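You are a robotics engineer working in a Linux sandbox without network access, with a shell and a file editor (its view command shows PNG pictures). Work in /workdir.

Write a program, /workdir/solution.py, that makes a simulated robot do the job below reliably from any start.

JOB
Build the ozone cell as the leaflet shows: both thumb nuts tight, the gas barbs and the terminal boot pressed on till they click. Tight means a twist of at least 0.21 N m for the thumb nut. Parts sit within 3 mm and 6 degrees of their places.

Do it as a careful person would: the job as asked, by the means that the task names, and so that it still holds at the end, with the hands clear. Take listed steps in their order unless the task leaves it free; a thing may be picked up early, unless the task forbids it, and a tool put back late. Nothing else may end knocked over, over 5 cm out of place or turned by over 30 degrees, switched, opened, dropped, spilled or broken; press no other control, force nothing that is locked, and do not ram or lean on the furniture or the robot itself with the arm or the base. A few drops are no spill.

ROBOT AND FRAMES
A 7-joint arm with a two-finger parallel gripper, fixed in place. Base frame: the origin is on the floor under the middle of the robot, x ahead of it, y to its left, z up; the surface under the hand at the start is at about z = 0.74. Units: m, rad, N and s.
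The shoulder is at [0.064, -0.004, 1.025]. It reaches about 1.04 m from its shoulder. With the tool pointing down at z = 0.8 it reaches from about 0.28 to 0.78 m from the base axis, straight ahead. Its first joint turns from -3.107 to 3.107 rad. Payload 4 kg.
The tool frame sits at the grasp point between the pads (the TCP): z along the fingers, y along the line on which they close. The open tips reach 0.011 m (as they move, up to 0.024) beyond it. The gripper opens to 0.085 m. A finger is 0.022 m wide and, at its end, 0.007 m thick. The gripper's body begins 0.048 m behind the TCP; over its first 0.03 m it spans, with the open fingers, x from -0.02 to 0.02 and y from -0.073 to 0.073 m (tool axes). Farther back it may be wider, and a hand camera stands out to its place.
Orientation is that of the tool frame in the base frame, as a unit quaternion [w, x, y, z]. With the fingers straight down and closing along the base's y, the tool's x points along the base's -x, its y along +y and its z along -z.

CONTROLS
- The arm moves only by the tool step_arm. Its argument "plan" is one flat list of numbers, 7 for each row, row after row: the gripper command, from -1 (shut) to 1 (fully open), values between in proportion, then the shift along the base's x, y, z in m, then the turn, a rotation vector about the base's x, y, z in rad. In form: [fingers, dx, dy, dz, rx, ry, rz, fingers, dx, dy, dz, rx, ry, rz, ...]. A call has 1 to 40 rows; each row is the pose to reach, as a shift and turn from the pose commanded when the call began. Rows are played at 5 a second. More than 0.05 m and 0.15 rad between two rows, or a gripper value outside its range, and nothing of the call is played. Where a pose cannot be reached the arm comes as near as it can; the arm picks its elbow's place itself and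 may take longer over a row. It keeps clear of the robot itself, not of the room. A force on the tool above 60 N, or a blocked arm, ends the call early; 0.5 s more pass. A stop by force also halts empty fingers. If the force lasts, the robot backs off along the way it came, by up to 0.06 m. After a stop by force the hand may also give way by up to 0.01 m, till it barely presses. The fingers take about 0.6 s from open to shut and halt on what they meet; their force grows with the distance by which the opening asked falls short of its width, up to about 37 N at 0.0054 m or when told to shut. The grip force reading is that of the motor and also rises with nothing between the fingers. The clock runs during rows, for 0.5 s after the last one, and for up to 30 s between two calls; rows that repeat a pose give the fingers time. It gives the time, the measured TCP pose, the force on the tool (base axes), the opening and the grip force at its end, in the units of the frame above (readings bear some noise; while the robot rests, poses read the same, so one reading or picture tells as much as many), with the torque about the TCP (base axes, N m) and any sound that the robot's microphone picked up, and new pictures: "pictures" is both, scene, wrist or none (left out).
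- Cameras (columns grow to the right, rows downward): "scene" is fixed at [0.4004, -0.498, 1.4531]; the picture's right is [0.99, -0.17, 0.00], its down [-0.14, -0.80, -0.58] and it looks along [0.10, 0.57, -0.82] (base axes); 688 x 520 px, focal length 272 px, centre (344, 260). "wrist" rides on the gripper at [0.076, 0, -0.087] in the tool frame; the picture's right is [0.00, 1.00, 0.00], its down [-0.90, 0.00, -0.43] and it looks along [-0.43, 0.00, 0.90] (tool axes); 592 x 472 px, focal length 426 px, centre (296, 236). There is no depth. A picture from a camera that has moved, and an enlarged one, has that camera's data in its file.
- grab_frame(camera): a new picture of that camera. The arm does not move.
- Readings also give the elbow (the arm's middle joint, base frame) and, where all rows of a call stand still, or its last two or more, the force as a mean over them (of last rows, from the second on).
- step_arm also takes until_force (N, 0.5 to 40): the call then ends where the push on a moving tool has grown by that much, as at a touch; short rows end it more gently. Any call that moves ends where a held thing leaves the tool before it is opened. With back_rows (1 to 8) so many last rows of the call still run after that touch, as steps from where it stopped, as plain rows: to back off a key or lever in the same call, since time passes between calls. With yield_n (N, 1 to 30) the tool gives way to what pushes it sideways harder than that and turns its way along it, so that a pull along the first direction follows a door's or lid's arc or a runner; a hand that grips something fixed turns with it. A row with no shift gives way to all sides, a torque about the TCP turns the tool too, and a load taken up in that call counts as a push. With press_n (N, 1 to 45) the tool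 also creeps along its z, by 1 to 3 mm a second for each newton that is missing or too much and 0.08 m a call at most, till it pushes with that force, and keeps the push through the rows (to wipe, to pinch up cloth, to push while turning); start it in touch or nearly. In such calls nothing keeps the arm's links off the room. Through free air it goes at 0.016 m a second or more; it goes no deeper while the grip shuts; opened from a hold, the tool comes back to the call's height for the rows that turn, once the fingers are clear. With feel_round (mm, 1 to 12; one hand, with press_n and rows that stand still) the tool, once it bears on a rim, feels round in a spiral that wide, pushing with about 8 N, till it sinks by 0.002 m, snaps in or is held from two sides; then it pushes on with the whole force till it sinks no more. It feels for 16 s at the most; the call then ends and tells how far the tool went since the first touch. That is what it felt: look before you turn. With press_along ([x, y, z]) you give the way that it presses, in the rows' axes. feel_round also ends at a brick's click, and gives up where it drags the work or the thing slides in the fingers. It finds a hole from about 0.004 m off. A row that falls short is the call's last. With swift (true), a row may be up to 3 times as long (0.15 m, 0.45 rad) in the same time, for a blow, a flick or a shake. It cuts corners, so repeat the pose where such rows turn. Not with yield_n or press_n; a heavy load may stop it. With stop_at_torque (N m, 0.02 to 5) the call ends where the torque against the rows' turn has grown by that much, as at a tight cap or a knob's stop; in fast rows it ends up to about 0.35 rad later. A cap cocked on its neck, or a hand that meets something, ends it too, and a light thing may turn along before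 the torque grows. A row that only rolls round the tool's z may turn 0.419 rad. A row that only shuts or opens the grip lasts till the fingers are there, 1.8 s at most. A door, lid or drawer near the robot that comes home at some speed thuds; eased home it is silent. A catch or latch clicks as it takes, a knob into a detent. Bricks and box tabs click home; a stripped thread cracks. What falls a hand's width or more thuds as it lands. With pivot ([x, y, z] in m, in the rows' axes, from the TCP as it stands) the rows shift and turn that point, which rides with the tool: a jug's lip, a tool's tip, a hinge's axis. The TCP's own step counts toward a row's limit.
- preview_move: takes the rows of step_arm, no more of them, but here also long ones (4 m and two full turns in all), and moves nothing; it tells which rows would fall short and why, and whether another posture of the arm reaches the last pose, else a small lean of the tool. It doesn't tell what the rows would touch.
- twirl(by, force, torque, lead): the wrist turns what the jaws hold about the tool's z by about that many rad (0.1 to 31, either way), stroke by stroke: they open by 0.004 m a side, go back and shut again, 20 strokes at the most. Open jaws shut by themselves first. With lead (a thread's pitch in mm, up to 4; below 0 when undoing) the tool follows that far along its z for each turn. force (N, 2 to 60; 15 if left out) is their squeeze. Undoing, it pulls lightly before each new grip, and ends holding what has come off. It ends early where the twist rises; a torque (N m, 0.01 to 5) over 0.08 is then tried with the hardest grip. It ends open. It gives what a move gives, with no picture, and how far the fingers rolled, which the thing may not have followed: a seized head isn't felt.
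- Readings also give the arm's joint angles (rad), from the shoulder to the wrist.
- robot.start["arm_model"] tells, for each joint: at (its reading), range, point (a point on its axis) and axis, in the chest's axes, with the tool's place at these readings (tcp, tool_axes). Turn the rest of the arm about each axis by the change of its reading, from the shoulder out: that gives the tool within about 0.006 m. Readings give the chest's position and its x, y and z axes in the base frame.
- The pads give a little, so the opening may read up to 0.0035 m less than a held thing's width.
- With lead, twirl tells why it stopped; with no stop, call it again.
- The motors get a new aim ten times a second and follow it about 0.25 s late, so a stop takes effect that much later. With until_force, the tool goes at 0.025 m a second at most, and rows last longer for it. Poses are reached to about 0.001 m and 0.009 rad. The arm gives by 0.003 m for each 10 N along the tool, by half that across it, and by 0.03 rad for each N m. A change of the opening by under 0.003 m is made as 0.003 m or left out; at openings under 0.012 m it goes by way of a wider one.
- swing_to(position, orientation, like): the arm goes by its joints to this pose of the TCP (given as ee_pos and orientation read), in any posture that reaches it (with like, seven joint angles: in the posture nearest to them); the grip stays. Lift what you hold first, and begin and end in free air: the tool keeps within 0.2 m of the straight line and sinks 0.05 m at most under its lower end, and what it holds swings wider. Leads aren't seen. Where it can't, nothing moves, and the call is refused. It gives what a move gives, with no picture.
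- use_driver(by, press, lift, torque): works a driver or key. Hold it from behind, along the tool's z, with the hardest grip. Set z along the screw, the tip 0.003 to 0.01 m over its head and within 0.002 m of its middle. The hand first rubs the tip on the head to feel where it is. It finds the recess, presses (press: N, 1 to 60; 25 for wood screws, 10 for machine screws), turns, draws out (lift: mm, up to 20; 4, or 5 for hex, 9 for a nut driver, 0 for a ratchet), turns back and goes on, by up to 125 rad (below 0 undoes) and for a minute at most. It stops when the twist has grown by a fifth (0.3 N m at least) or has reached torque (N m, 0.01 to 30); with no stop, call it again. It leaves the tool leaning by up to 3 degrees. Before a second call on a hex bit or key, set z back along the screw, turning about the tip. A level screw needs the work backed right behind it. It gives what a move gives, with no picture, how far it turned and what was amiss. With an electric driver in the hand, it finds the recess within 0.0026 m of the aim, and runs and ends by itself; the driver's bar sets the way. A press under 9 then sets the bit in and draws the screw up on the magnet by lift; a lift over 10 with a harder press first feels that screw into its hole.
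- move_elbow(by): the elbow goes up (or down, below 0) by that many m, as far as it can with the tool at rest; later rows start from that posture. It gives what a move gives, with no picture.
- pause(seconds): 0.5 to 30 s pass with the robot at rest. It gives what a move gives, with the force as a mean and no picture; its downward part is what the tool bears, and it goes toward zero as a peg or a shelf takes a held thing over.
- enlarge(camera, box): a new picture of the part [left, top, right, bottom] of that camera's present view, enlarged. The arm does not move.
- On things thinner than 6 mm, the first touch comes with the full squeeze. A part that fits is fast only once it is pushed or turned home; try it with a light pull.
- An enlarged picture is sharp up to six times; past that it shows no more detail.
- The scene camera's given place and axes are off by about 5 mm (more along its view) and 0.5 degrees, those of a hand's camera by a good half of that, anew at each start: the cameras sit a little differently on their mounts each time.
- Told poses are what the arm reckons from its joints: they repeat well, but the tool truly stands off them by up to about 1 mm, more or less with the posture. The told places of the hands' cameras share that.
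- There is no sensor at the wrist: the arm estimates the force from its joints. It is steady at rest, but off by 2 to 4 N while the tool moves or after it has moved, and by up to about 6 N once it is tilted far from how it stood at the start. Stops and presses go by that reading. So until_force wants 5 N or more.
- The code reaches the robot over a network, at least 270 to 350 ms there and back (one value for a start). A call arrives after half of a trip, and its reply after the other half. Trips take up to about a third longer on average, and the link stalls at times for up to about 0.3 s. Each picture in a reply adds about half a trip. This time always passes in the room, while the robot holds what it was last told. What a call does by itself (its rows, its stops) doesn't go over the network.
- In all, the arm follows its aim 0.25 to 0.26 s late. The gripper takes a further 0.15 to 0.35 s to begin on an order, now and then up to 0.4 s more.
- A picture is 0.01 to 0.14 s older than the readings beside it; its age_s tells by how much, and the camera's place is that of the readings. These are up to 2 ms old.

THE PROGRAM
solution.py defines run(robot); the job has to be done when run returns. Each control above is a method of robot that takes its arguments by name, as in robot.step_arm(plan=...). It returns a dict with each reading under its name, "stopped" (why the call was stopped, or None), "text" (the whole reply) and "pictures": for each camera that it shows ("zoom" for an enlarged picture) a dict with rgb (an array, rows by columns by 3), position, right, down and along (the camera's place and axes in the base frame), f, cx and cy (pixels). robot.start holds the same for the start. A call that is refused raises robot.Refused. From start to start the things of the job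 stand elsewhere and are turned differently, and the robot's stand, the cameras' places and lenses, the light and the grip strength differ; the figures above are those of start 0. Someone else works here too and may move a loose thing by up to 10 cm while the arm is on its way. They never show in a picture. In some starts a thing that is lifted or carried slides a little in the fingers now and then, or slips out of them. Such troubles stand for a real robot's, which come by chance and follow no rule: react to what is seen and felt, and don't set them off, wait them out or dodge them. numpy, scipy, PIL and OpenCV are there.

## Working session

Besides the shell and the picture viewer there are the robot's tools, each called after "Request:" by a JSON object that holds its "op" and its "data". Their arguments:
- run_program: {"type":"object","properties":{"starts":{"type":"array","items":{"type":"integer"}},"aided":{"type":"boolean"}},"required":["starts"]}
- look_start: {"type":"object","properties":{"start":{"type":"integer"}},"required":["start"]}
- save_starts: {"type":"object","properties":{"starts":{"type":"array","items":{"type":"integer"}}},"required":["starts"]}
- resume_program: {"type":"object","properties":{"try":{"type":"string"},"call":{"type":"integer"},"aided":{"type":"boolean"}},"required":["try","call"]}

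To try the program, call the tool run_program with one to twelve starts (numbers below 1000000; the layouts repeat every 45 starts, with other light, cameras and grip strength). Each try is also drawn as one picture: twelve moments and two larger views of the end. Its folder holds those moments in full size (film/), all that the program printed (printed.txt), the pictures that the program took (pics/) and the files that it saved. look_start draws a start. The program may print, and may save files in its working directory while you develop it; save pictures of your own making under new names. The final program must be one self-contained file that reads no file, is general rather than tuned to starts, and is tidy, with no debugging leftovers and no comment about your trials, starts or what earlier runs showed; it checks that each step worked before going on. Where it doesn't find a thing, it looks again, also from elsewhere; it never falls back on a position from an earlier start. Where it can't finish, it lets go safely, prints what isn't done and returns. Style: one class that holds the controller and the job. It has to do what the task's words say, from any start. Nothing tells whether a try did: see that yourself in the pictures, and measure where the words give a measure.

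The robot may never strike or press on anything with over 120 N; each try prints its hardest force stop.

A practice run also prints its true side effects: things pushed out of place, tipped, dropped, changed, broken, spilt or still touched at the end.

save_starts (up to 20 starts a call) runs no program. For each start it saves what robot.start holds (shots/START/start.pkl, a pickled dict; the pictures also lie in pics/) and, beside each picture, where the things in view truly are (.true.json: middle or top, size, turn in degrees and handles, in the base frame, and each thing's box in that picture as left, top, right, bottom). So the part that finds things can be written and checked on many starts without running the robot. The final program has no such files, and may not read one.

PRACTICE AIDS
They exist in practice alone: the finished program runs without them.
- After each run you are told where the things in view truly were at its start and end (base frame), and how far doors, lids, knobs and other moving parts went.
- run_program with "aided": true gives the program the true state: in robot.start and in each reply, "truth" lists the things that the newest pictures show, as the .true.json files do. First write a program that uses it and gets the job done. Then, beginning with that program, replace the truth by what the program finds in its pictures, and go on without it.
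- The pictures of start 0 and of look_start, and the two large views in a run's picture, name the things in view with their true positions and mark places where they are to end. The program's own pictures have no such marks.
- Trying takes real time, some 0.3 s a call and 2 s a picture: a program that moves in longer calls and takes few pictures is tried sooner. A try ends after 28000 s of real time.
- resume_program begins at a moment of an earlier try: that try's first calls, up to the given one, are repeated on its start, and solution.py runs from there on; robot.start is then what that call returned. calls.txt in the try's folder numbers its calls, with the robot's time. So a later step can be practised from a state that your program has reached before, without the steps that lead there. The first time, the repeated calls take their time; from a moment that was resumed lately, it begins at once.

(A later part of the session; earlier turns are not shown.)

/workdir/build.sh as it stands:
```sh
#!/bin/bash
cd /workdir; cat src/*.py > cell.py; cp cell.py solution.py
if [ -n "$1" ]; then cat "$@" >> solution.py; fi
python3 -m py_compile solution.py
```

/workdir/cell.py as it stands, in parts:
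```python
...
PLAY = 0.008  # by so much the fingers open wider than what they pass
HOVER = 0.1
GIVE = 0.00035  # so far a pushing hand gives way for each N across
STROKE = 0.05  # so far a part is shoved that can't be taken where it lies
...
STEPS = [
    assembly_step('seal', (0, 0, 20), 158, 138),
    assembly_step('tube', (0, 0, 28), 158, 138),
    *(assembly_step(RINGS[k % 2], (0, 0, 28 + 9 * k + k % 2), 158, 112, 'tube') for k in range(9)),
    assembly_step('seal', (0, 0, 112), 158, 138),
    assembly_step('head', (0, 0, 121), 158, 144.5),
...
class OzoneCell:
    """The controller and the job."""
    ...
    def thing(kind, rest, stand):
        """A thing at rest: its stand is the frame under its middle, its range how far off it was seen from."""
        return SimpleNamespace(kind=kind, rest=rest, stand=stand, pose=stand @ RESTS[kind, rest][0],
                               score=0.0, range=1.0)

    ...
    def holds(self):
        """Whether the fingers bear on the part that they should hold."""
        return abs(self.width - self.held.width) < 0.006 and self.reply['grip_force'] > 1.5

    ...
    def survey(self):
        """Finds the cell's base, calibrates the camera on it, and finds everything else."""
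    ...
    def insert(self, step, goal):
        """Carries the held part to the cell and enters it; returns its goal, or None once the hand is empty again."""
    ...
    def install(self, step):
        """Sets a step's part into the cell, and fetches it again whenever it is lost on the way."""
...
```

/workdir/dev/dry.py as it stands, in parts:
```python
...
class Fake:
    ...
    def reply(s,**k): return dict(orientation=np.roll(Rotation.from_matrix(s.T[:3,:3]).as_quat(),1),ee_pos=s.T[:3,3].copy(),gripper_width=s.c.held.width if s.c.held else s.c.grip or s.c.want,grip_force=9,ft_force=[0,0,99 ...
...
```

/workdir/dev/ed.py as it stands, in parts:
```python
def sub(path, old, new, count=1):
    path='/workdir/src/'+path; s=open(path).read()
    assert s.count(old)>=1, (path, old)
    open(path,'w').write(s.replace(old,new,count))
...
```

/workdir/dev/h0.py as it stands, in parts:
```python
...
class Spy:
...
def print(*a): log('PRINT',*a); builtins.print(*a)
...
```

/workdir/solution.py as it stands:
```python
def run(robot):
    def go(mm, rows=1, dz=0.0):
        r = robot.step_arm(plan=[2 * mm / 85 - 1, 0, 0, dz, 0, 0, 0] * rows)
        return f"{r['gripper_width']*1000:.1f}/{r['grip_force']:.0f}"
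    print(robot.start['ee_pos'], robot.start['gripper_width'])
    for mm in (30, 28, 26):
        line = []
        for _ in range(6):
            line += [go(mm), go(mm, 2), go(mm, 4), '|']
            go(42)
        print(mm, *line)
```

Request:
{"op": "resume_program", "data": {"try": "runs/045_start1009", "call": 27}}

```text
start 1009: the program ran to its end; ended at 181 s after 72 calls; force stops 0; side effects: none; picture: runs/049_start1009/film.png
truly, at the start (base frame, m): cell base middle [0.579, -0.031, 0.819], turned -41.0 degrees; tube seal middle [0.507, 0.272, 0.744], turned 4.0 degrees; tube seal middle [0.355, -0.14, 0.744], turned 101.0 degrees; ceramic tube middle [0.403, -0.324, 0.782], turned -157.0 degrees; cooling disc middle [0.4, 0.175, 0.745], turned -170.0 degrees; cell spacer middle [0.336, 0.397, 0.744], turned -99.0 degrees; cooling disc middle [0.387, -0.011, 0.745], turned 132.0 degrees; cell spacer middle [0.42, 0.09, 0.744], turned 38.0 degrees; cooling disc middle [0.371, 0.288, 0.745], turned 166.0 degrees; cell spacer middle [0.322, 0.166, 0.744], turned -31.0 degrees; cooling disc middle [0.621, 0.156, 0.745], turned 116.0 degrees; cell spacer middle [0.481, 0.385, 0.744], turned 64.0 degrees; cooling disc middle [0.651, 0.295, 0.745], turned 167.0 degrees; cell head middle [0.504, -0.338, 0.75], turned -93.0 degrees; cell fan middle [0.491, -0.548, 0.77], turned -121.0 degrees; thumb nut middle [0.513, -0.205, 0.747], turned -46.0 degrees
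truly, at the end (base frame, m): cell base middle [0.579, -0.031, 0.819], turned -41.0 degrees; tube seal middle [0.507, 0.273, 0.744], turned 5.0 degrees; tube seal middle [0.355, -0.14, 0.744], turned 101.0 degrees; ceramic tube middle [0.403, -0.324, 0.782], turned -157.0 degrees; cooling disc middle [0.4, 0.175, 0.745], turned -170.0 degrees; cell spacer middle [0.336, 0.397, 0.744], turned -99.0 degrees; cooling disc middle [0.387, -0.011, 0.745], turned 132.0 degrees; cell spacer middle [0.42, 0.09, 0.744], turned 38.0 degrees; cooling disc middle [0.371, 0.288, 0.745], turned 166.0 degrees; cell spacer middle [0.322, 0.166, 0.744], turned -31.0 degrees; cell spacer middle [0.481, 0.385, 0.744], turned 64.0 degrees; cooling disc middle [0.651, 0.295, 0.745], turned 167.0 degrees; cell head middle [0.504, -0.338, 0.75], turned -93.0 degrees; cell fan middle [0.491, -0.548, 0.77], turned -121.0 degrees; thumb nut middle [0.513, -0.205, 0.747], turned -46.0 degrees; thumb nut middle [0.44, -0.208, 0.747], turned -39.0 degrees
[0.5065, 0.2729, 0.7643] 0.0424
30 31.9/6 31.9/5 31.9/6 | 31.9/6 31.9/6 31.9/6 | 32.5/6 32.5/6 32.5/6 | 31.9/6 31.9/7 31.9/6 | 31.5/7 31.5/7 31.5/7 | 31.9/5 31.9/6 31.9/5 |
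28 30.8/10 30.8/11 30.8/10 | 30.8/10 31.2/10 31.2/10 | 30.8/11 30.8/10 30.8/10 | 30.8/11 30.8/10 30.8/10 | 30.8/10 30.8/10 30.8/10 | 30.8/11 30.8/10 30.8/10 |
26 30.0/15 30.0/14 30.0/14 | 30.0/14 30.0/14 30.0/15 | 30.0/15 30.0/14 30.0/14 | 30.0/14 30.0/14 30.0/14 | 30.0/15 30.0/14 30.0/15 | 30.0/14 30.0/14 30.0/13 |
```

Request:
{"op": "resume_program", "data": {"try": "runs/045_start450", "call": 27}}

```text
start 450: the program ran to its end; ended at 192 s after 72 calls; force stops 0; side effects: none; picture: runs/050_start450/film.png
truly, at the start (base frame, m): cell base middle [0.624, -0.101, 0.819], turned -90.0 degrees; tube seal middle [0.398, 0.15, 0.744], turned 107.0 degrees; tube seal middle [0.336, 0.389, 0.744], turned -118.0 degrees; ceramic tube middle [0.685, -0.247, 0.782], turned 139.0 degrees; cooling disc middle [0.41, 0.392, 0.745], turned 178.0 degrees; cell spacer middle [0.479, 0.152, 0.744], turned 131.0 degrees; cooling disc middle [0.361, 0.298, 0.745], turned 86.0 degrees; cell spacer middle [0.323, -0.111, 0.744], turned -146.0 degrees; cooling disc middle [0.519, 0.298, 0.745], turned 129.0 degrees; cell spacer middle [0.653, 0.06, 0.744], turned -62.0 degrees; cooling disc middle [0.665, 0.355, 0.745], turned -86.0 degrees; cell spacer middle [0.525, 0.452, 0.744], turned -1.0 degrees; cooling disc middle [0.616, 0.216, 0.745], turned 106.0 degrees; cell head middle [0.509, -0.32, 0.75], turned -99.0 degrees; cell fan middle [0.487, -0.478, 0.77], turned -114.0 degrees; thumb nut middle [0.45, 0.061, 0.747], turned 22.0 degrees
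truly, at the end (base frame, m): cell base middle [0.624, -0.101, 0.819], turned -90.0 degrees; tube seal middle [0.398, 0.15, 0.744], turned 107.0 degrees; tube seal middle [0.336, 0.389, 0.744], turned -116.0 degrees; ceramic tube middle [0.685, -0.247, 0.782], turned 139.0 degrees; cooling disc middle [0.41, 0.392, 0.745], turned 178.0 degrees; cell spacer middle [0.479, 0.152, 0.744], turned 131.0 degrees; cooling disc middle [0.361, 0.298, 0.745], turned 86.0 degrees; cell spacer middle [0.323, -0.111, 0.744], turned -146.0 degrees; cooling disc middle [0.519, 0.298, 0.745], turned 129.0 degrees; cell spacer middle [0.653, 0.06, 0.744], turned -62.0 degrees; cooling disc middle [0.665, 0.355, 0.745], turned -86.0 degrees; cell spacer middle [0.525, 0.452, 0.744], turned -1.0 degrees; cooling disc middle [0.616, 0.216, 0.745], turned 106.0 degrees; cell head middle [0.509, -0.32, 0.75], turned -99.0 degrees; cell fan middle [0.487, -0.478, 0.77], turned -114.0 degrees; thumb nut middle [0.45, 0.061, 0.747], turned 22.0 degrees
[0.336, 0.3891, 0.7647] 0.0421
30 30.8/13 32.7/1 32.7/5 | 33.2/10 32.7/11 31.6/6 | 33.2/1 32.7/0 32.1/7 | 28.1/28 32.1/8 31.3/8 | 38.1/2 32.4/7 32.1/7 | 32.7/3 31.6/7 31.6/6 |
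28 30.5/12 30.5/12 30.5/12 | 27.5/33 32.1/15 30.0/12 | 30.8/11 30.5/12 30.5/12 | 30.0/12 30.0/12 30.0/12 | 30.5/13 30.0/12 30.0/12 | 30.0/13 30.5/12 30.5/12 |
26 29.2/16 29.2/16 29.2/16 | 29.2/15 29.2/17 29.2/17 | 29.2/17 29.2/17 29.2/16 | 29.2/17 29.2/16 29.2/16 | 29.2/16 29.2/17 29.2/17 | 29.2/17 29.2/16 29.2/16 |
```

```bash
cd /workdir; cp solution.py dev/probe_seal.py; cp dev/solution_044.py solution.py
```

```text
(no output)
```

```bash
cd /workdir; cmp solution.py dev/solution_044.py && echo plain044
python3 - <<'E'
import glob,re
for d in sorted(glob.glob('runs/03[38]_*')+glob.glob('runs/042_*')):
    L=open(d+'/log.txt').read().split('==== step')
    out=[]
    for s in L[1:]:
        if not s.split('\n')[0].endswith('seal'): continue
        seg=s.split('\nenter ')[0].split('\nsee_held')[-1]
        g=re.findall(r'(\d+\.?\d*) *\] F \[.*?\] w (\S+) (\S+)',seg)
        out.append(' '.join(f'{float(w)*1000:.1f}/{float(f):.0f}' for z,w,f in g[-4:]))
    print(d[5:],' || '.join(out))
E
grep -n "seal" src/*.py | grep -v "^src/00"
```

```text
plain044
033_start20 32.0/5 33.6/9 33.6/31 33.6/30 || 32.0/6 33.6/10 34.0/31 34.0/31
033_start21 31.1/5 32.4/9 32.8/36 32.8/36 || 32.0/6 34.0/15 34.0/36 34.0/36
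033_start22 31.7/5 33.1/9 33.7/29 33.7/29 || 31.1/4 32.8/7 32.8/30 32.8/29
033_start23 31.3/6 32.3/10 32.6/33 32.6/33 || 30.9/6 32.3/10 32.6/33 32.6/33
033_start24 31.7/5 33.7/12 34.0/40 34.0/42 || 31.7/5 32.8/10 33.1/41 33.1/40
033_start25 31.7/7 33.3/11 33.3/34 33.3/34 || 31.7/5 32.3/8 32.6/33 32.6/33
033_start26 
033_start27 31.2/4 32.9/11 32.9/30 32.9/30 || 31.9/5 34.0/14 34.0/29 34.0/30
033_start28 31.7/5 33.7/11 34.1/36 34.1/36 || 31.7/6 33.2/11 34.1/36 34.1/36
033_start29 32.0/6 34.0/14 33.6/37 33.6/37 || 32.4/6 34.0/14 34.0/38 34.0/37
033_start30 31.5/7 33.6/20 33.6/40 33.6/39 || 31.2/7 32.7/11 32.7/39 32.7/40
033_start31 31.3/4 32.8/8 32.8/36 32.8/36 || 31.3/5 32.8/9 32.8/37 32.8/36
038_start100 31.3/4 32.8/9 33.2/34 33.2/35 || 32.0/5 33.7/8 33.7/35 33.7/35
038_start21 31.1/4 32.8/10 32.8/36 32.8/36 || 31.7/7 33.1/13 34.0/36 34.0/37
038_start26 31.6/4 32.9/9 32.9/37 32.9/37 || 31.9/6 33.6/16 33.6/37 33.6/37
038_start90 31.4/5 33.3/12 33.3/32 33.3/32 || 31.8/6 34.0/18 34.0/33 34.0/33
038_start91 31.9/4 33.6/8 33.6/33 33.6/33 || 31.9/5 33.1/9 33.6/33 33.6/33
038_start92 31.7/4 32.8/8 32.8/40 32.8/40 || 31.9/6 33.7/10 34.1/41 34.1/41
038_start93 32.0/6 33.5/9 34.0/28 34.0/28 || 32.0/6 33.5/10 34.0/28 34.0/28
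038_start94 31.6/6 33.1/11 33.1/40 33.1/40 || 32.0/6 33.5/11 33.9/41 33.9/41
038_start95 31.9/5 33.3/9 33.6/32 33.3/31 || 31.9/5 33.6/12 34.0/32 34.0/32
038_start96 32.0/6 33.5/9 33.8/29 33.8/30 || 32.0/6 33.5/10 33.8/30 33.8/30
038_start98 31.7/6 34.1/16 34.1/40 34.1/40
038_start99 31.8/6 33.6/10 33.9/38 33.9/38 || 31.8/5 33.3/10 33.6/37 33.6/38
042_start196 32.1/6 33.2/10 33.6/33 33.6/32 || 32.1/6 33.2/10 34.0/33 34.0/33
042_start198 31.4/4 33.3/7 33.3/28 33.3/28 || 32.6/4 33.7/7 34.0/28 34.0/28
042_start206 31.6/5 33.1/14 33.1/34 33.1/34 || 31.6/6 33.6/14 33.6/34 33.6/34
042_start43 32.1/6 33.6/10 34.0/34 34.0/33 || 31.2/6 32.8/10 32.8/34 32.8/33
src/40_find.py:187:            if rest == 'upright' and kind in (*RINGS, 'seal'):
src/70_plan.py:70:        """Where a part is let go: a seal once it is on the rod, a ring as low as there is room, else at its place."""
src/70_plan.py:71:        if step.kind == 'seal':
src/80_job.py:110:            self.move(tool, grip=width - 0.004 if thing.kind == 'seal' else 0)
src/85_set.py:16:        squashed = self.tool @ np.diag([1, min(1.0, self.width / 0.034) if self.held.kind == 'seal' else 1, 1, 1])
src/85_set.py:106:        tool, tight = goal @ inv(self.held.pose), step.kind == 'seal'
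src/85_set.py:140:        elif self.holds() and step.kind != 'seal':
src/85_set.py:205:        pressed = self.clicks > clicks if step.kind in CLICKING else step.kind != 'seal'
src/85_set.py:215:            # Where the fingers can't take the first seal all the way down, the tube does that.
```

```bash
cd /workdir; cat dev/t1.py; python3 - <<'E'
import sys; sys.path.insert(0,'dev')
from ed import sub
sub('00_head.py',"HOVER = 0.1\n","SQUASH = 0.008  # by so much the fingers are told to close on a soft seal; with less they don't hold steady\nHOVER = 0.1\n")
sub('80_job.py',"grip=width - 0.004 if thing.kind == 'seal' else 0","grip=max(width - SQUASH, width / 2) if thing.kind == 'seal' else 0")
sub('50_arm.py',"        return abs(self.width - self.held.width) < 0.006 and self.reply['grip_force'] > 1.5",
"        leeway = 0.007 if self.held.kind == 'seal' else 0.006\n        return abs(self.width - self.held.width) < leeway and self.reply['grip_force'] > 1.5")
E
cat > dev/t5.py <<'E'


def run(robot):
    c = OzoneCell(Spy(robot))
    c.survey()
    for step in STEPS[:2]:
        c.install(step)
    pickle.dump(c.robot.states, open('looks.pkl', 'wb'))
E
./build.sh dev/h0.py dev/t5.py; diff dev/solution_044.py cell.py
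```

```text
def run(robot):
    c=OzoneCell(Spy(robot)); guarded(c,c.work)
24a25
> SQUASH = 0.008  # by so much the fingers are told to close on a soft seal; with less they don't hold steady
761c762,763
<         return abs(self.width - self.held.width) < 0.006 and self.reply['grip_force'] > 1.5
---
>         leeway = 0.007 if self.held.kind == 'seal' else 0.006
>         return abs(self.width - self.held.width) < leeway and self.reply['grip_force'] > 1.5
1337c1339
<             self.move(tool, grip=width - 0.004 if thing.kind == 'seal' else 0)
---
>             self.move(tool, grip=max(width - SQUASH, width / 2) if thing.kind == 'seal' else 0)
```

Request:
{"op": "run_program", "data": {"starts": [450,1004,1001,1002,196,1008]}}

```text
start 450: the program ran to its end; ended at 175 s after 82 calls; force stops 0; side effects: none; picture: runs/051_start450/film.png
truly, at the start (base frame, m): cell base middle [0.624, -0.101, 0.819], turned -90.0 degrees; tube seal middle [0.398, 0.15, 0.744], turned 107.0 degrees; tube seal middle [0.336, 0.389, 0.744], turned -118.0 degrees; ceramic tube middle [0.685, -0.247, 0.782], turned 139.0 degrees; cooling disc middle [0.41, 0.392, 0.745], turned 178.0 degrees; cell spacer middle [0.479, 0.152, 0.744], turned 131.0 degrees; cooling disc middle [0.361, 0.298, 0.745], turned 86.0 degrees; cell spacer middle [0.323, -0.111, 0.744], turned -146.0 degrees; cooling disc middle [0.519, 0.298, 0.745], turned 129.0 degrees; cell spacer middle [0.653, 0.06, 0.744], turned -62.0 degrees; cooling disc middle [0.665, 0.355, 0.745], turned -86.0 degrees; cell spacer middle [0.525, 0.452, 0.744], turned -1.0 degrees; cooling disc middle [0.616, 0.216, 0.745], turned 106.0 degrees; cell head middle [0.509, -0.32, 0.75], turned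 -99.0 degrees; cell fan middle [0.487, -0.478, 0.77], turned -114.0 degrees; thumb nut middle [0.45, 0.061, 0.747], turned 22.0 degrees
truly, at the end (base frame, m): cell base middle [0.624, -0.101, 0.819], turned -90.0 degrees; tube seal middle [0.398, 0.15, 0.744], turned 107.0 degrees; tube seal middle [0.61, -0.101, 0.765], turned 122.0 degrees; ceramic tube middle [0.609, -0.1, 0.811], turned 125.0 degrees; cooling disc middle [0.41, 0.392, 0.745], turned 178.0 degrees; cell spacer middle [0.479, 0.152, 0.744], turned 131.0 degrees; cooling disc middle [0.361, 0.298, 0.745], turned 86.0 degrees; cell spacer middle [0.323, -0.111, 0.744], turned -146.0 degrees; cooling disc middle [0.519, 0.298, 0.745], turned 129.0 degrees; cell spacer middle [0.653, 0.06, 0.744], turned -62.0 degrees; cooling disc middle [0.665, 0.355, 0.745], turned -86.0 degrees; cell spacer middle [0.525, 0.452, 0.744], turned -1.0 degrees; cooling disc middle [0.616, 0.216, 0.745], turned 106.0 degrees; cell head middle [0.509, -0.32, 0.75], turned -99.0 degrees; cell fan middle [0.487, -0.478, 0.77], turned -114.0 degrees; thumb nut middle [0.45, 0.061, 0.747], turned 22.0 degrees

start 1004: the program ran to its end; ended at 182 s after 83 calls; force stops 0; side effects: none; picture: runs/051_start1004/film.png
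truly, at the start (base frame, m): cell base middle [0.539, 0.109, 0.819], turned -92.0 degrees; tube seal middle [0.516, -0.04, 0.744], turned 36.0 degrees; tube seal middle [0.649, 0.178, 0.744], turned -76.0 degrees; ceramic tube middle [0.655, -0.034, 0.782], turned -169.0 degrees; cooling disc middle [0.633, 0.259, 0.745], turned -175.0 degrees; cell spacer middle [0.491, 0.395, 0.744], turned -103.0 degrees; cooling disc middle [0.5, 0.313, 0.745], turned -100.0 degrees; cell spacer middle [0.365, 0.001, 0.744], turned -137.0 degrees; cooling disc middle [0.391, 0.419, 0.745], turned 31.0 degrees; cell spacer middle [0.367, 0.55, 0.744], turned 148.0 degrees; cooling disc middle [0.455, 0.525, 0.745], turned -111.0 degrees; cell spacer middle [0.654, 0.346, 0.744], turned -24.0 degrees; cooling disc middle [0.699, 0.432, 0.745], turned -157.0 degrees; cell head middle [0.43, -0.135, 0.75], turned -92.0 degrees; cell fan middle [0.366, -0.249, 0.77], turned -123.0 degrees; thumb nut middle [0.643, 0.036, 0.747], turned 75.0 degrees
truly, at the end (base frame, m): cell base middle [0.539, 0.109, 0.819], turned -92.0 degrees; tube seal middle [0.525, 0.109, 0.765], turned 21.0 degrees; tube seal middle [0.649, 0.178, 0.744], turned -76.0 degrees; ceramic tube middle [0.524, 0.109, 0.811], turned -140.0 degrees; cooling disc middle [0.633, 0.259, 0.745], turned -175.0 degrees; cell spacer middle [0.491, 0.395, 0.744], turned -103.0 degrees; cooling disc middle [0.5, 0.313, 0.745], turned -100.0 degrees; cell spacer middle [0.365, 0.001, 0.744], turned -137.0 degrees; cooling disc middle [0.391, 0.419, 0.745], turned 31.0 degrees; cell spacer middle [0.367, 0.55, 0.744], turned 148.0 degrees; cooling disc middle [0.455, 0.525, 0.745], turned -111.0 degrees; cell spacer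 middle [0.654, 0.346, 0.744], turned -24.0 degrees; cooling disc middle [0.699, 0.432, 0.745], turned -157.0 degrees; cell head middle [0.43, -0.135, 0.75], turned -92.0 degrees; cell fan middle [0.366, -0.249, 0.77], turned -123.0 degrees; thumb nut middle [0.643, 0.036, 0.747], turned 75.0 degrees

start 1001: the program ran to its end; ended at 170 s after 79 calls; force stops 0; side effects: none; picture: runs/051_start1001/film.png
truly, at the start (base frame, m): cell base middle [0.516, 0.116, 0.819], turned -10.0 degrees; tube seal middle [0.669, 0.228, 0.744], turned 61.0 degrees; tube seal middle [0.718, 0.428, 0.744], turned -96.0 degrees; ceramic tube middle [0.696, -0.162, 0.782], turned -30.0 degrees; cooling disc middle [0.359, 0.409, 0.745], turned -156.0 degrees; cell spacer middle [0.455, 0.291, 0.744], turned -13.0 degrees; cooling disc middle [0.464, 0.42, 0.745], turned -179.0 degrees; cell spacer middle [0.375, 0.172, 0.744], turned 164.0 degrees; cooling disc middle [0.551, 0.379, 0.745], turned 5.0 degrees; cell spacer middle [0.555, 0.46, 0.744], turned 148.0 degrees; cooling disc middle [0.397, 0.603, 0.745], turned -40.0 degrees; cell spacer middle [0.521, 0.289, 0.744], turned -55.0 degrees; cooling disc middle [0.644, 0.499, 0.745], turned 140.0 degrees; cell head middle [0.656, -0.004, 0.75], turned -91.0 degrees; cell fan middle [0.334, -0.311, 0.77], turned -99.0 degrees; thumb nut middle [0.427, -0.207, 0.747], turned -11.0 degrees
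truly, at the end (base frame, m): cell base middle [0.516, 0.116, 0.819], turned -10.0 degrees; tube seal middle [0.514, 0.101, 0.765], turned -69.0 degrees; tube seal middle [0.718, 0.428, 0.744], turned -96.0 degrees; ceramic tube middle [0.513, 0.101, 0.811], turned -25.0 degrees; cooling disc middle [0.359, 0.409, 0.745], turned -156.0 degrees; cell spacer middle [0.455, 0.291, 0.744], turned -13.0 degrees; cooling disc middle [0.464, 0.42, 0.745], turned -179.0 degrees; cell spacer middle [0.375, 0.172, 0.744], turned 164.0 degrees; cooling disc middle [0.551, 0.379, 0.745], turned 5.0 degrees; cell spacer middle [0.555, 0.46, 0.744], turned 148.0 degrees; cooling disc middle [0.397, 0.603, 0.745], turned -40.0 degrees; cell spacer middle [0.521, 0.289, 0.744], turned -55.0 degrees; cooling disc middle [0.644, 0.499, 0.745], turned 140.0 degrees; cell head middle [0.656, -0.004, 0.75], turned -91.0 degrees; cell fan middle [0.334, -0.311, 0.77], turned -99.0 degrees; thumb nut middle [0.427, -0.207, 0.747], turned -11.0 degrees

start 1002: the program ran to its end; ended at 187 s after 90 calls; force stops 0; side effects: none; picture: runs/051_start1002/film.png
truly, at the start (base frame, m): cell base middle [0.581, 0.082, 0.819], turned -90.0 degrees; tube seal middle [0.671, 0.233, 0.744], turned 157.0 degrees; tube seal middle [0.431, 0.236, 0.744], turned 22.0 degrees; ceramic tube middle [0.473, 0.056, 0.782], turned -55.0 degrees; cooling disc middle [0.47, 0.427, 0.745], turned 61.0 degrees; cell spacer middle [0.39, 0.084, 0.744], turned 158.0 degrees; cooling disc middle [0.4, 0.327, 0.745], turned -175.0 degrees; cell spacer middle [0.461, 0.122, 0.744], turned -135.0 degrees; cooling disc middle [0.447, 0.52, 0.745], turned -19.0 degrees; cell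 spacer middle [0.626, -0.079, 0.744], turned -68.0 degrees; cooling disc middle [0.57, 0.31, 0.745], turned -164.0 degrees; cell spacer middle [0.702, 0.102, 0.744], turned -14.0 degrees; cooling disc middle [0.588, 0.421, 0.745], turned 113.0 degrees; cell head middle [0.485, -0.206, 0.75], turned -81.0 degrees; cell fan middle [0.615, -0.373, 0.77], turned -93.0 degrees; thumb nut middle [0.428, -0.069, 0.747], turned 139.0 degrees
truly, at the end (base frame, m): cell base middle [0.581, 0.082, 0.819], turned -90.0 degrees; tube seal middle [0.567, 0.083, 0.765], turned 19.0 degrees; tube seal middle [0.431, 0.236, 0.744], turned 22.0 degrees; ceramic tube middle [0.565, 0.082, 0.811], turned -25.0 degrees; cooling disc middle [0.47, 0.427, 0.745], turned 61.0 degrees; cell spacer middle [0.39, 0.084, 0.744], turned 158.0 degrees; cooling disc middle [0.4, 0.327, 0.745], turned -175.0 degrees; cell spacer middle [0.461, 0.122, 0.744], turned -135.0 degrees; cooling disc middle [0.447, 0.52, 0.745], turned -19.0 degrees; cell spacer middle [0.626, -0.079, 0.744], turned -68.0 degrees; cooling disc middle [0.57, 0.31, 0.745], turned -164.0 degrees; cell spacer middle [0.702, 0.102, 0.744], turned -14.0 degrees; cooling disc middle [0.588, 0.421, 0.745], turned 113.0 degrees; cell head middle [0.485, -0.206, 0.75], turned -81.0 degrees; cell fan middle [0.615, -0.373, 0.77], turned -93.0 degrees; thumb nut middle [0.428, -0.069, 0.747], turned 139.0 degrees

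start 196: the program ran to its end; ended at 193 s after 106 calls; force stops 0; side effects: none; picture: runs/051_start196/film.png
truly, at the start (base frame, m): cell base middle [0.614, 0.092, 0.819], turned -91.0 degrees; tube seal middle [0.73, 0.105, 0.744], turned -98.0 degrees; tube seal middle [0.651, -0.093, 0.744], turned 4.0 degrees; ceramic tube middle [0.43, -0.031, 0.782], turned -160.0 degrees; cooling disc middle [0.463, 0.447, 0.745], turned 3.0 degrees; cell spacer middle [0.548, 0.251, 0.744], turned 22.0 degrees; cooling disc middle [0.365, 0.135, 0.745], turned 157.0 degrees; cell spacer middle [0.462, 0.241, 0.744], turned -101.0 degrees; cooling disc middle [0.592, 0.349, 0.745], turned 48.0 degrees; cell spacer middle [0.685, 0.268, 0.744], turned 76.0 degrees; cooling disc middle [0.452, 0.106, 0.745], turned -82.0 degrees; cell spacer middle [0.527, -0.037, 0.744], turned -89.0 degrees; cooling disc middle [0.713, 0.466, 0.745], turned 50.0 degrees; cell head middle [0.523, -0.137, 0.75], turned 175.0 degrees; cell fan middle [0.364, -0.264, 0.77], turned -68.0 degrees; thumb nut middle [0.39, -0.08, 0.747], turned -77.0 degrees
truly, at the end (base frame, m): cell base middle [0.614, 0.092, 0.819], turned -91.0 degrees; tube seal middle [0.599, 0.092, 0.765], turned 126.0 degrees; tube seal middle [0.651, -0.093, 0.744], turned 4.0 degrees; ceramic tube middle [0.599, 0.091, 0.811], turned -133.0 degrees; cooling disc middle [0.463, 0.447, 0.745], turned 3.0 degrees; cell spacer middle [0.548, 0.251, 0.744], turned 22.0 degrees; cooling disc middle [0.365, 0.135, 0.745], turned 157.0 degrees; cell spacer middle [0.462, 0.241, 0.744], turned -101.0 degrees; cooling disc middle [0.592, 0.349, 0.745], turned 48.0 degrees; cell spacer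 middle [0.685, 0.268, 0.744], turned 76.0 degrees; cooling disc middle [0.452, 0.106, 0.745], turned -82.0 degrees; cell spacer middle [0.527, -0.037, 0.744], turned -89.0 degrees; cooling disc middle [0.713, 0.466, 0.745], turned 50.0 degrees; cell head middle [0.523, -0.137, 0.75], turned 175.0 degrees; cell fan middle [0.364, -0.264, 0.77], turned -68.0 degrees; thumb nut middle [0.39, -0.08, 0.747], turned -77.0 degrees

start 1008: the program ran to its end; ended at 214 s after 117 calls; force stops 0; side effects: none; picture: runs/051_start1008/film.png
truly, at the start (base frame, m): cell base middle [0.643, -0.097, 0.819], turned 113.0 degrees; tube seal middle [0.424, -0.093, 0.744], turned 112.0 degrees; tube seal middle [0.562, 0.377, 0.744], turned -60.0 degrees; ceramic tube middle [0.615, -0.468, 0.782], turned 135.0 degrees; cooling disc middle [0.408, 0.013, 0.745], turned -55.0 degrees; cell spacer middle [0.646, 0.355, 0.744], turned -8.0 degrees; cooling disc middle [0.511, 0.076, 0.745], turned -78.0 degrees; cell spacer middle [0.671, 0.169, 0.744], turned 109.0 degrees; cooling disc middle [0.345, 0.276, 0.745], turned -10.0 degrees; cell spacer middle [0.505, -0.07, 0.744], turned 149.0 degrees; cooling disc middle [0.456, 0.307, 0.745], turned 8.0 degrees; cell spacer middle [0.715, 0.281, 0.744], turned -42.0 degrees; cooling disc middle [0.4, 0.154, 0.745], turned -95.0 degrees; cell head middle [0.365, -0.437, 0.75], turned -104.0 degrees; cell fan middle [0.491, -0.365, 0.77], turned -102.0 degrees; thumb nut middle [0.737, -0.299, 0.747], turned 129.0 degrees
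truly, at the end (base frame, m): cell base middle [0.643, -0.097, 0.819], turned 113.0 degrees; tube seal middle [0.657, -0.092, 0.765], turned -14.0 degrees; tube seal middle [0.562, 0.377, 0.744], turned -60.0 degrees; ceramic tube middle [0.656, -0.092, 0.811], turned 143.0 degrees; cooling disc middle [0.408, 0.013, 0.745], turned -55.0 degrees; cell spacer middle [0.646, 0.355, 0.744], turned -8.0 degrees; cooling disc middle [0.511, 0.076, 0.745], turned -78.0 degrees; cell spacer middle [0.671, 0.169, 0.744], turned 109.0 degrees; cooling disc middle [0.345, 0.276, 0.745], turned -10.0 degrees; cell spacer middle [0.505, -0.07, 0.744], turned 149.0 degrees; cooling disc middle [0.456, 0.307, 0.745], turned 8.0 degrees; cell spacer middle [0.715, 0.281, 0.744], turned -42.0 degrees; cooling disc middle [0.4, 0.154, 0.745], turned -95.0 degrees; cell head middle [0.365, -0.437, 0.75], turned -104.0 degrees; cell fan middle [0.491, -0.365, 0.77], turned -102.0 degrees; thumb nut middle [0.737, -0.299, 0.747], turned 129.0 degrees
```

```bash
cd /workdir; ./build.sh; for s in 450 1004 1001 1002 196 1008; do echo "=== $s"; awk '/^==== step 0/{p=1} /^enter /{if(p){print; exit}} p' runs/051_start$s/log.txt | grep -v "^plan\|^observe\|saved\|grab_frame\|^confirm\|'base'" | cut -c1-150 | tail -n 17; grep "^rise\|^tamp \|^take\|^recover" runs/051_start$s/log.txt | sed -E 's/\(.*\) ->/->/' | tr '\n' ';'; echo; done; echo; echo old:; for d in runs/042_start* runs/038_start9[0-3]; do awk '/^==== step 0/{p=1} /^enter /{if(p){exit}} p' $d/log.txt | grep "fit \['seal'\]\|^see_held" | cut -c1-100| tr '\n' ' '; echo; done
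```

```text
=== 450
   #26 step_arm 4r  t 70.1 [335.  389.2 792.1] F [-1.  1.  1.] w 0.0421 0.0   
   #27 step_arm 1r {'until_force': 8} t 72.1 [335.1 389.4 765.2] F [0. 1. 2.] w 0.0421 0.0   
   #28 step_arm 1r  t 74.4 [335.1 389.6 765.9] F [0. 1. 3.] w 0.0292 16.2   
   #29 step_arm 2r  t 75.7 [335.2 389.6 765.9] F [0. 1. 4.] w 0.0292 16.5   
   #30 step_arm 5r  t 77.5 [334.8 389.5 865.3] F [ 0.  1. -1.] w 0.0292 16.1   
take (seal/u[335. 389.]s1.79 T[334.9 388.9 764.7] 0.034) -> True 0.0s
   #31 swing_to   t 81.5 [ 578.3 -100.5  943.4] F [0. 2. 0.] w 0.0292 16.4   
      fit ['seal'] d [ 0.04  0.72 -0.04  0.   -0.01 -0.01] 0.58
      seek ['seal'] d [-1.57 -0.69  2.23 -0.22 -1.77 -0.35] 0.71
see_held (view) -> True 0.1s
      fit [] d [ 0.3   0.31  0.01 -0.   -0.01  0.01] 0.75
see_base (view [1]) -> True 0.1s
   #33 step_arm 3r  t 83.7 [ 609.2 -100.   929.4] F [0. 1. 1.] w 0.0292 16.5   
   #34 step_arm 1r {'until_force': 5} t 86.2 [609.4 -99.7 906.7] F [ 1. -1. -1.] w 0.034 38.8   
   #35 step_arm 1r  t 87.2 [609.4 -99.7 906.8] F [ 1. -1. -1.] w 0.034 38.1   
   #36 step_arm 1r {'until_force': 18} t 89.0 [ 610.1 -100.3  892.1] F [-2. -0. 14.] w 0.034 38.8   
enter (seal T[ 608.8 -100.8  760. ] ([0. 0.] [-0.  0.] [0. 0.] [-0.  0.] [-0. -0.] [0. 0.] [ 0. -0.])) -> T[ 608.8 -100.8  760. ] 0.0s
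take -> True 0.0s;rise -> 0.106 0.9s;tamp -> 0.0006 0.1s;take -> True 0.0s;rise -> 0.00379 0.5s;
=== 1004
   #30 step_arm 1r  t 81.0 [516.5 -40.  764.7] F [ 2. -2.  2.] w 0.0295 15.0   
   #31 step_arm 2r  t 82.3 [516.6 -40.2 764.5] F [ 2. -2.  2.] w 0.0292 14.5   
   #32 step_arm 5r  t 84.4 [516.2 -40.1 864.7] F [ 3. -1.  0.] w 0.0292 14.4   
take (seal/u[516. -41.]s1.86 T[516.5 -41.1 764.6] 0.034) -> True 0.0s
   #33 step_arm 3r  t 85.9 [516.4 -39.9 942.7] F [ 2. -0.  0.] w 0.0292 14.7   
   #34 swing_to   t 88.8 [495.6 102.6 943. ] F [ 2. -0.  0.] w 0.0292 14.4   
   #35 step_arm 2r  t 90.1 [495.7 102.2 942.9] F [ 2. -0.  0.] w 0.0292 14.3   
      fit ['seal'] d [-0.07 -0.02  0.05 -0.02  0.06  0.  ] 0.75
      seek ['seal'] d [-0.28 -0.01  0.2  -0.03 -0.55 -0.03] 0.77
see_held (view) -> True 0.1s
      fit [] d [-0.14  0.26  0.08 -0.01 -0.   -0.  ] 0.82
see_base (view [1]) -> True 0.1s
   #37 step_arm 3r  t 92.4 [524.8 109.  928.6] F [3. 1. 1.] w 0.0292 14.6   
   #38 step_arm 1r {'until_force': 5} t 94.8 [524.4 109.3 905.6] F [2. 1. 2.] w 0.0337 32.9   
   #39 step_arm 1r  t 96.0 [524.5 109.3 905.8] F [2. 1. 2.] w 0.0337 34.1   
   #40 step_arm 1r {'until_force': 18} t 97.9 [525.5 109.9 889.2] F [ 1. -1. 11.] w 0.0337 34.1   
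enter (seal T[524.6 108.3 760.1] ([0. 0.] [-0.  0.] [0. 0.] [-0.  0.] [-0. -0.] [0. 0.] [ 0. -0.])) -> T[524.6 108.3 760.1] 0.0s
take -> True 0.0s;rise -> 0.104 0.5s;tamp -> 0.00124 0.1s;take -> True 0.0s;rise -> 0.000133 0.5s;
=== 1001
   #26 step_arm 4r  t 67.6 [669.2 228.  793.3] F [0. 1. 1.] w 0.0424 0.1   
   #27 step_arm 1r {'until_force': 8} t 69.6 [669.3 228.2 765.3] F [2. 1. 3.] w 0.0424 0.0   
   #28 step_arm 1r  t 72.2 [669.1 228.  765.7] F [1. 1. 3.] w 0.03 14.1   
   #29 step_arm 2r  t 73.4 [669.1 228.  765.7] F [1. 1. 5.] w 0.03 13.4   
   #30 step_arm 5r  t 75.2 [668.6 228.3 864.6] F [1. 1. 0.] w 0.03 13.5   
take (seal/u[670. 228.]s1.85 T[669.8 228.4 764.6] 0.034) -> True 0.0s
   #31 swing_to   t 82.3 [485.5  91.2 943.8] F [1. 1. 1.] w 0.03 13.3   
      fit ['seal'] d [ 0.37  0.1  -0.21  0.03 -0.05 -0.  ] 0.64
      seek ['seal'] d [-0.46  0.12  1.33  0.02 -0.74  0.03] 0.75
see_held (view) -> True 0.1s
      fit [] d [ 0.01 -0.02  0.1   0.02 -0.01 -0.03] 0.72
see_base (view [1]) -> True 0.1s
   #33 step_arm 3r  t 84.5 [513.6 100.9 930.3] F [-0.  2.  0.] w 0.03 14.0   
   #34 step_arm 1r {'until_force': 5} t 86.2 [513.6 100.8 906.9] F [0. 1. 2.] w 0.0331 22.4   
   #35 step_arm 1r  t 87.7 [513.6 100.7 906.8] F [1. 1. 2.] w 0.034 32.0   
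   #36 step_arm 1r {'until_force': 18} t 89.4 [514.2 101.1 889.3] F [-0.  1. 11.] w 0.034 31.9   
enter (seal T[515.2 101.7 760.1] ([0. 0.] [-0.  0.] [0. 0.] [-0.  0.] [-0. -0.] [0. 0.] [ 0. -0.])) -> T[515.2 101.7 760.1] 0.0s
take -> True 0.0s;rise -> 0.102 0.5s;tamp -> 0.00067 0.2s;take -> True 0.0s;rise -> 0.000278 0.5s;
=== 1002
   #37 step_arm 1r  t 83.5 [667.  233.1 764.6] F [ 1.  1. -0.] w 0.0288 14.1   
   #38 step_arm 2r  t 84.7 [667.  233.1 764.6] F [ 1.  0. -0.] w 0.0288 14.2   
   #39 step_arm 5r  t 86.5 [666.6 233.2 865. ] F [ 0.  0. -1.] w 0.0288 14.3   
take (seal/u[666. 232.]s1.85 T[666.4 231.9 764.6] 0.034) -> True 0.0s
   #40 step_arm 3r  t 88.1 [666.8 233.2 912.3] F [ 0. -1.  0.] w 0.0288 14.4   
   #41 swing_to   t 95.3 [535.9  83.5 942.9] F [-0.  1. -0.] w 0.0288 14.1   
   #42 step_arm 2r  t 96.5 [535.8  83.4 942.7] F [-0.  1. -0.] w 0.0288 14.2   
      fit ['seal'] d [-0.23  0.01  0.09  0.    0.03  0.  ] 0.6
      seek ['seal'] d [ 1.06 -0.12 -1.55 -0.07 -0.19 -0.02] 0.63
see_held (view) -> True 0.1s
      fit [] d [-0.17 -0.12 -0.02  0.   -0.02 -0.01] 0.79
see_base (view [1]) -> True 0.1s
   #44 step_arm 3r  t 98.7 [566.3  82.6 929.2] F [ 2. -0.  1.] w 0.0288 14.1   
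   #45 step_arm 1r {'until_force': 5} t 100.5 [566.   82.6 906.2] F [1. 1. 1.] w 0.032 26.5   
   #46 step_arm 1r  t 102.0 [566.   82.6 906. ] F [1. 1. 1.] w 0.0328 44.0   
   #47 step_arm 1r {'until_force': 18} t 103.8 [566.6  82.9 890.6] F [-1.  1. 11.] w 0.0328 44.0   
enter (seal T[565.6  81.9 760. ] ([0. 0.] [-0.  0.] [0. 0.] [-0.  0.] [-0. -0.] [0. 0.] [ 0. -0.])) -> T[565.6  81.9 760. ] 0.0s
take -> False 0.0s;take -> True 0.0s;rise -> 0.105 0.5s;tamp -> 0.00132 0.1s;take -> True 0.0s;rise -> 0.000613 0.5s;
=== 196
   #26 step_arm 4r  t 67.1 [730.2 105.3 792.9] F [-0. -1.  1.] w 0.042 0.0   
   #27 step_arm 1r {'until_force': 8} t 69.0 [730.  105.4 764.8] F [ 0. -1.  1.] w 0.042 0.0   
   #28 step_arm 1r  t 71.0 [730.2 105.4 765.2] F [ 0. -1.  1.] w 0.0295 13.8   
   #29 step_arm 2r  t 72.3 [730.2 105.4 765.2] F [-0. -1.  1.] w 0.0295 14.5   
   #30 step_arm 5r  t 74.2 [730.5 105.  865.5] F [-0. -0. -1.] w 0.0295 14.3   
take (seal/u[730. 105.]s1.78 T[730.3 104.8 764.7] 0.034) -> True 0.0s
   #31 swing_to   t 82.1 [569.6  92.6 943. ] F [ 1. -1. -0.] w 0.0295 14.6   
      fit ['seal'] d [ 0.5  -0.02 -0.11  0.01  0.05 -0.  ] 0.36
      seek ['seal'] d [ 0.72  0.09  1.37  0.17 -0.62  0.36] 0.74
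see_held (view) -> True 0.1s
      fit [] d [ 0.1   0.24 -0.09  0.   -0.02  0.01] 0.75
see_base (view [1]) -> True 0.1s
   #33 step_arm 3r  t 84.2 [598.3  91.9 930.4] F [ 0. -1.  0.] w 0.0295 14.7   
   #34 step_arm 1r {'until_force': 5} t 86.0 [598.4  91.8 907.1] F [ 1. -0.  0.] w 0.0328 24.4   
   #35 step_arm 1r  t 87.5 [598.4  91.7 907. ] F [ 1. -0.  0.] w 0.0336 34.1   
   #36 step_arm 1r {'until_force': 18} t 89.5 [598.7  92.1 895.9] F [-1. -1.  0.] w 0.0336 33.7 stopped in row 1: FORCE;  
enter (seal T[599.9  91.4 759.9] ([0. 0.] [-0.  0.] [0. 0.] [-0.  0.] [-0. -0.] [0. 0.] [ 0. -0.])) -> T[599.9  91.4 759.9] 0.0s
take -> True 0.0s;rise -> 0.11 0.9s;tamp -> 0.000559 0.1s;take -> True 0.0s;rise -> 0.0039 0.5s;
=== 1008
   #26 step_arm 4r  t 69.4 [424.2 -91.3 792.6] F [-0. -0.  1.] w 0.0417 0.2   
   #27 step_arm 1r {'until_force': 8} t 71.3 [424.3 -91.9 764.7] F [-1. -1.  3.] w 0.0417 0.1   
   #28 step_arm 1r  t 72.8 [424.3 -91.9 765.2] F [-1. -0.  3.] w 0.0297 12.9   
   #29 step_arm 2r  t 74.0 [424.3 -91.9 765.2] F [-1. -0.  4.] w 0.0297 12.8   
   #30 step_arm 5r  t 75.9 [424.3 -91.9 865.6] F [-0. -0. -1.] w 0.0297 13.1   
take (seal/u[425. -93.]s1.85 T[424.8 -93.2 764.6] 0.034) -> True 0.0s
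   #31 swing_to   t 83.5 [626.4 -87.3 943.4] F [-2. -1. -1.] w 0.0297 13.2   
      fit ['seal'] d [ 0.3  -0.36 -0.17  0.01 -0.02 -0.  ] 0.67
      seek ['seal'] d [-0.71  0.33  1.47 -0.15 -1.03 -0.02] 0.76
see_held (view) -> True 0.1s
      fit [] d [ 0.03 -0.17  0.15  0.    0.01  0.03] 0.75
see_base (view [1]) -> True 0.1s
   #33 step_arm 3r  t 85.8 [657.  -91.3 928.8] F [0. 0. 1.] w 0.0297 13.0   
   #34 step_arm 1r {'until_force': 5} t 88.4 [656.8 -91.6 906.3] F [-1. -1.  1.] w 0.0336 30.3   
   #35 step_arm 1r  t 90.0 [656.8 -91.6 906.3] F [-1. -1.  1.] w 0.0336 42.5   
   #36 step_arm 1r {'until_force': 18} t 91.8 [657.6 -91.5 892.4] F [-3.  0. 15.] w 0.0336 41.9   
enter (seal T[656.9 -92.3 760.1] ([0. 0.] [-0.  0.] [0. 0.] [-0.  0.] [-0. -0.] [0. 0.] [ 0. -0.])) -> T[656.9 -92.3 760.1] 0.0s
take -> True 0.0s;rise -> 0.107 0.9s;tamp -> 0.000426 0.1s;take -> False 0.0s;take -> True 0.0s;rise -> 0.000439 0.5s;

old:
      fit ['seal'] d [ 0.55 -0.11 -0.19  0.02  0.04 -0.  ] 0.66 see_held (view) -> True 0.2s 
      fit ['seal'] d [ 0.21 -0.31 -0.1   0.01 -0.01 -0.  ] 0.75 see_held (view) -> True 0.2s 
      fit ['seal'] d [-0.45 -0.13  0.18  0.01  0.03 -0.  ] 0.68 see_held (view) -> True 0.1s 
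      fit ['seal'] d [ 0.6  -0.06 -0.2  -0.02  0.06  0.  ] 0.69 see_held (view) -> True 0.1s 
      fit ['seal'] d [ 0.12 -0.08  0.01  0.    0.06 -0.  ] 0.56 see_held (view) -> True 0.2s 
      fit ['seal'] d [ 0.08  0.11 -0.    0.01  0.04 -0.  ] 0.72 see_held (view) -> True 0.1s 
      fit ['seal'] d [-0.04  0.24  0.06 -0.    0.   -0.  ] 0.58 see_held (view) -> True 0.1s 
      fit ['seal'] d [ 0.51 -0.13 -0.12  0.01  0.02 -0.  ] 0.39 see_held (view) -> True 0.1s 
```

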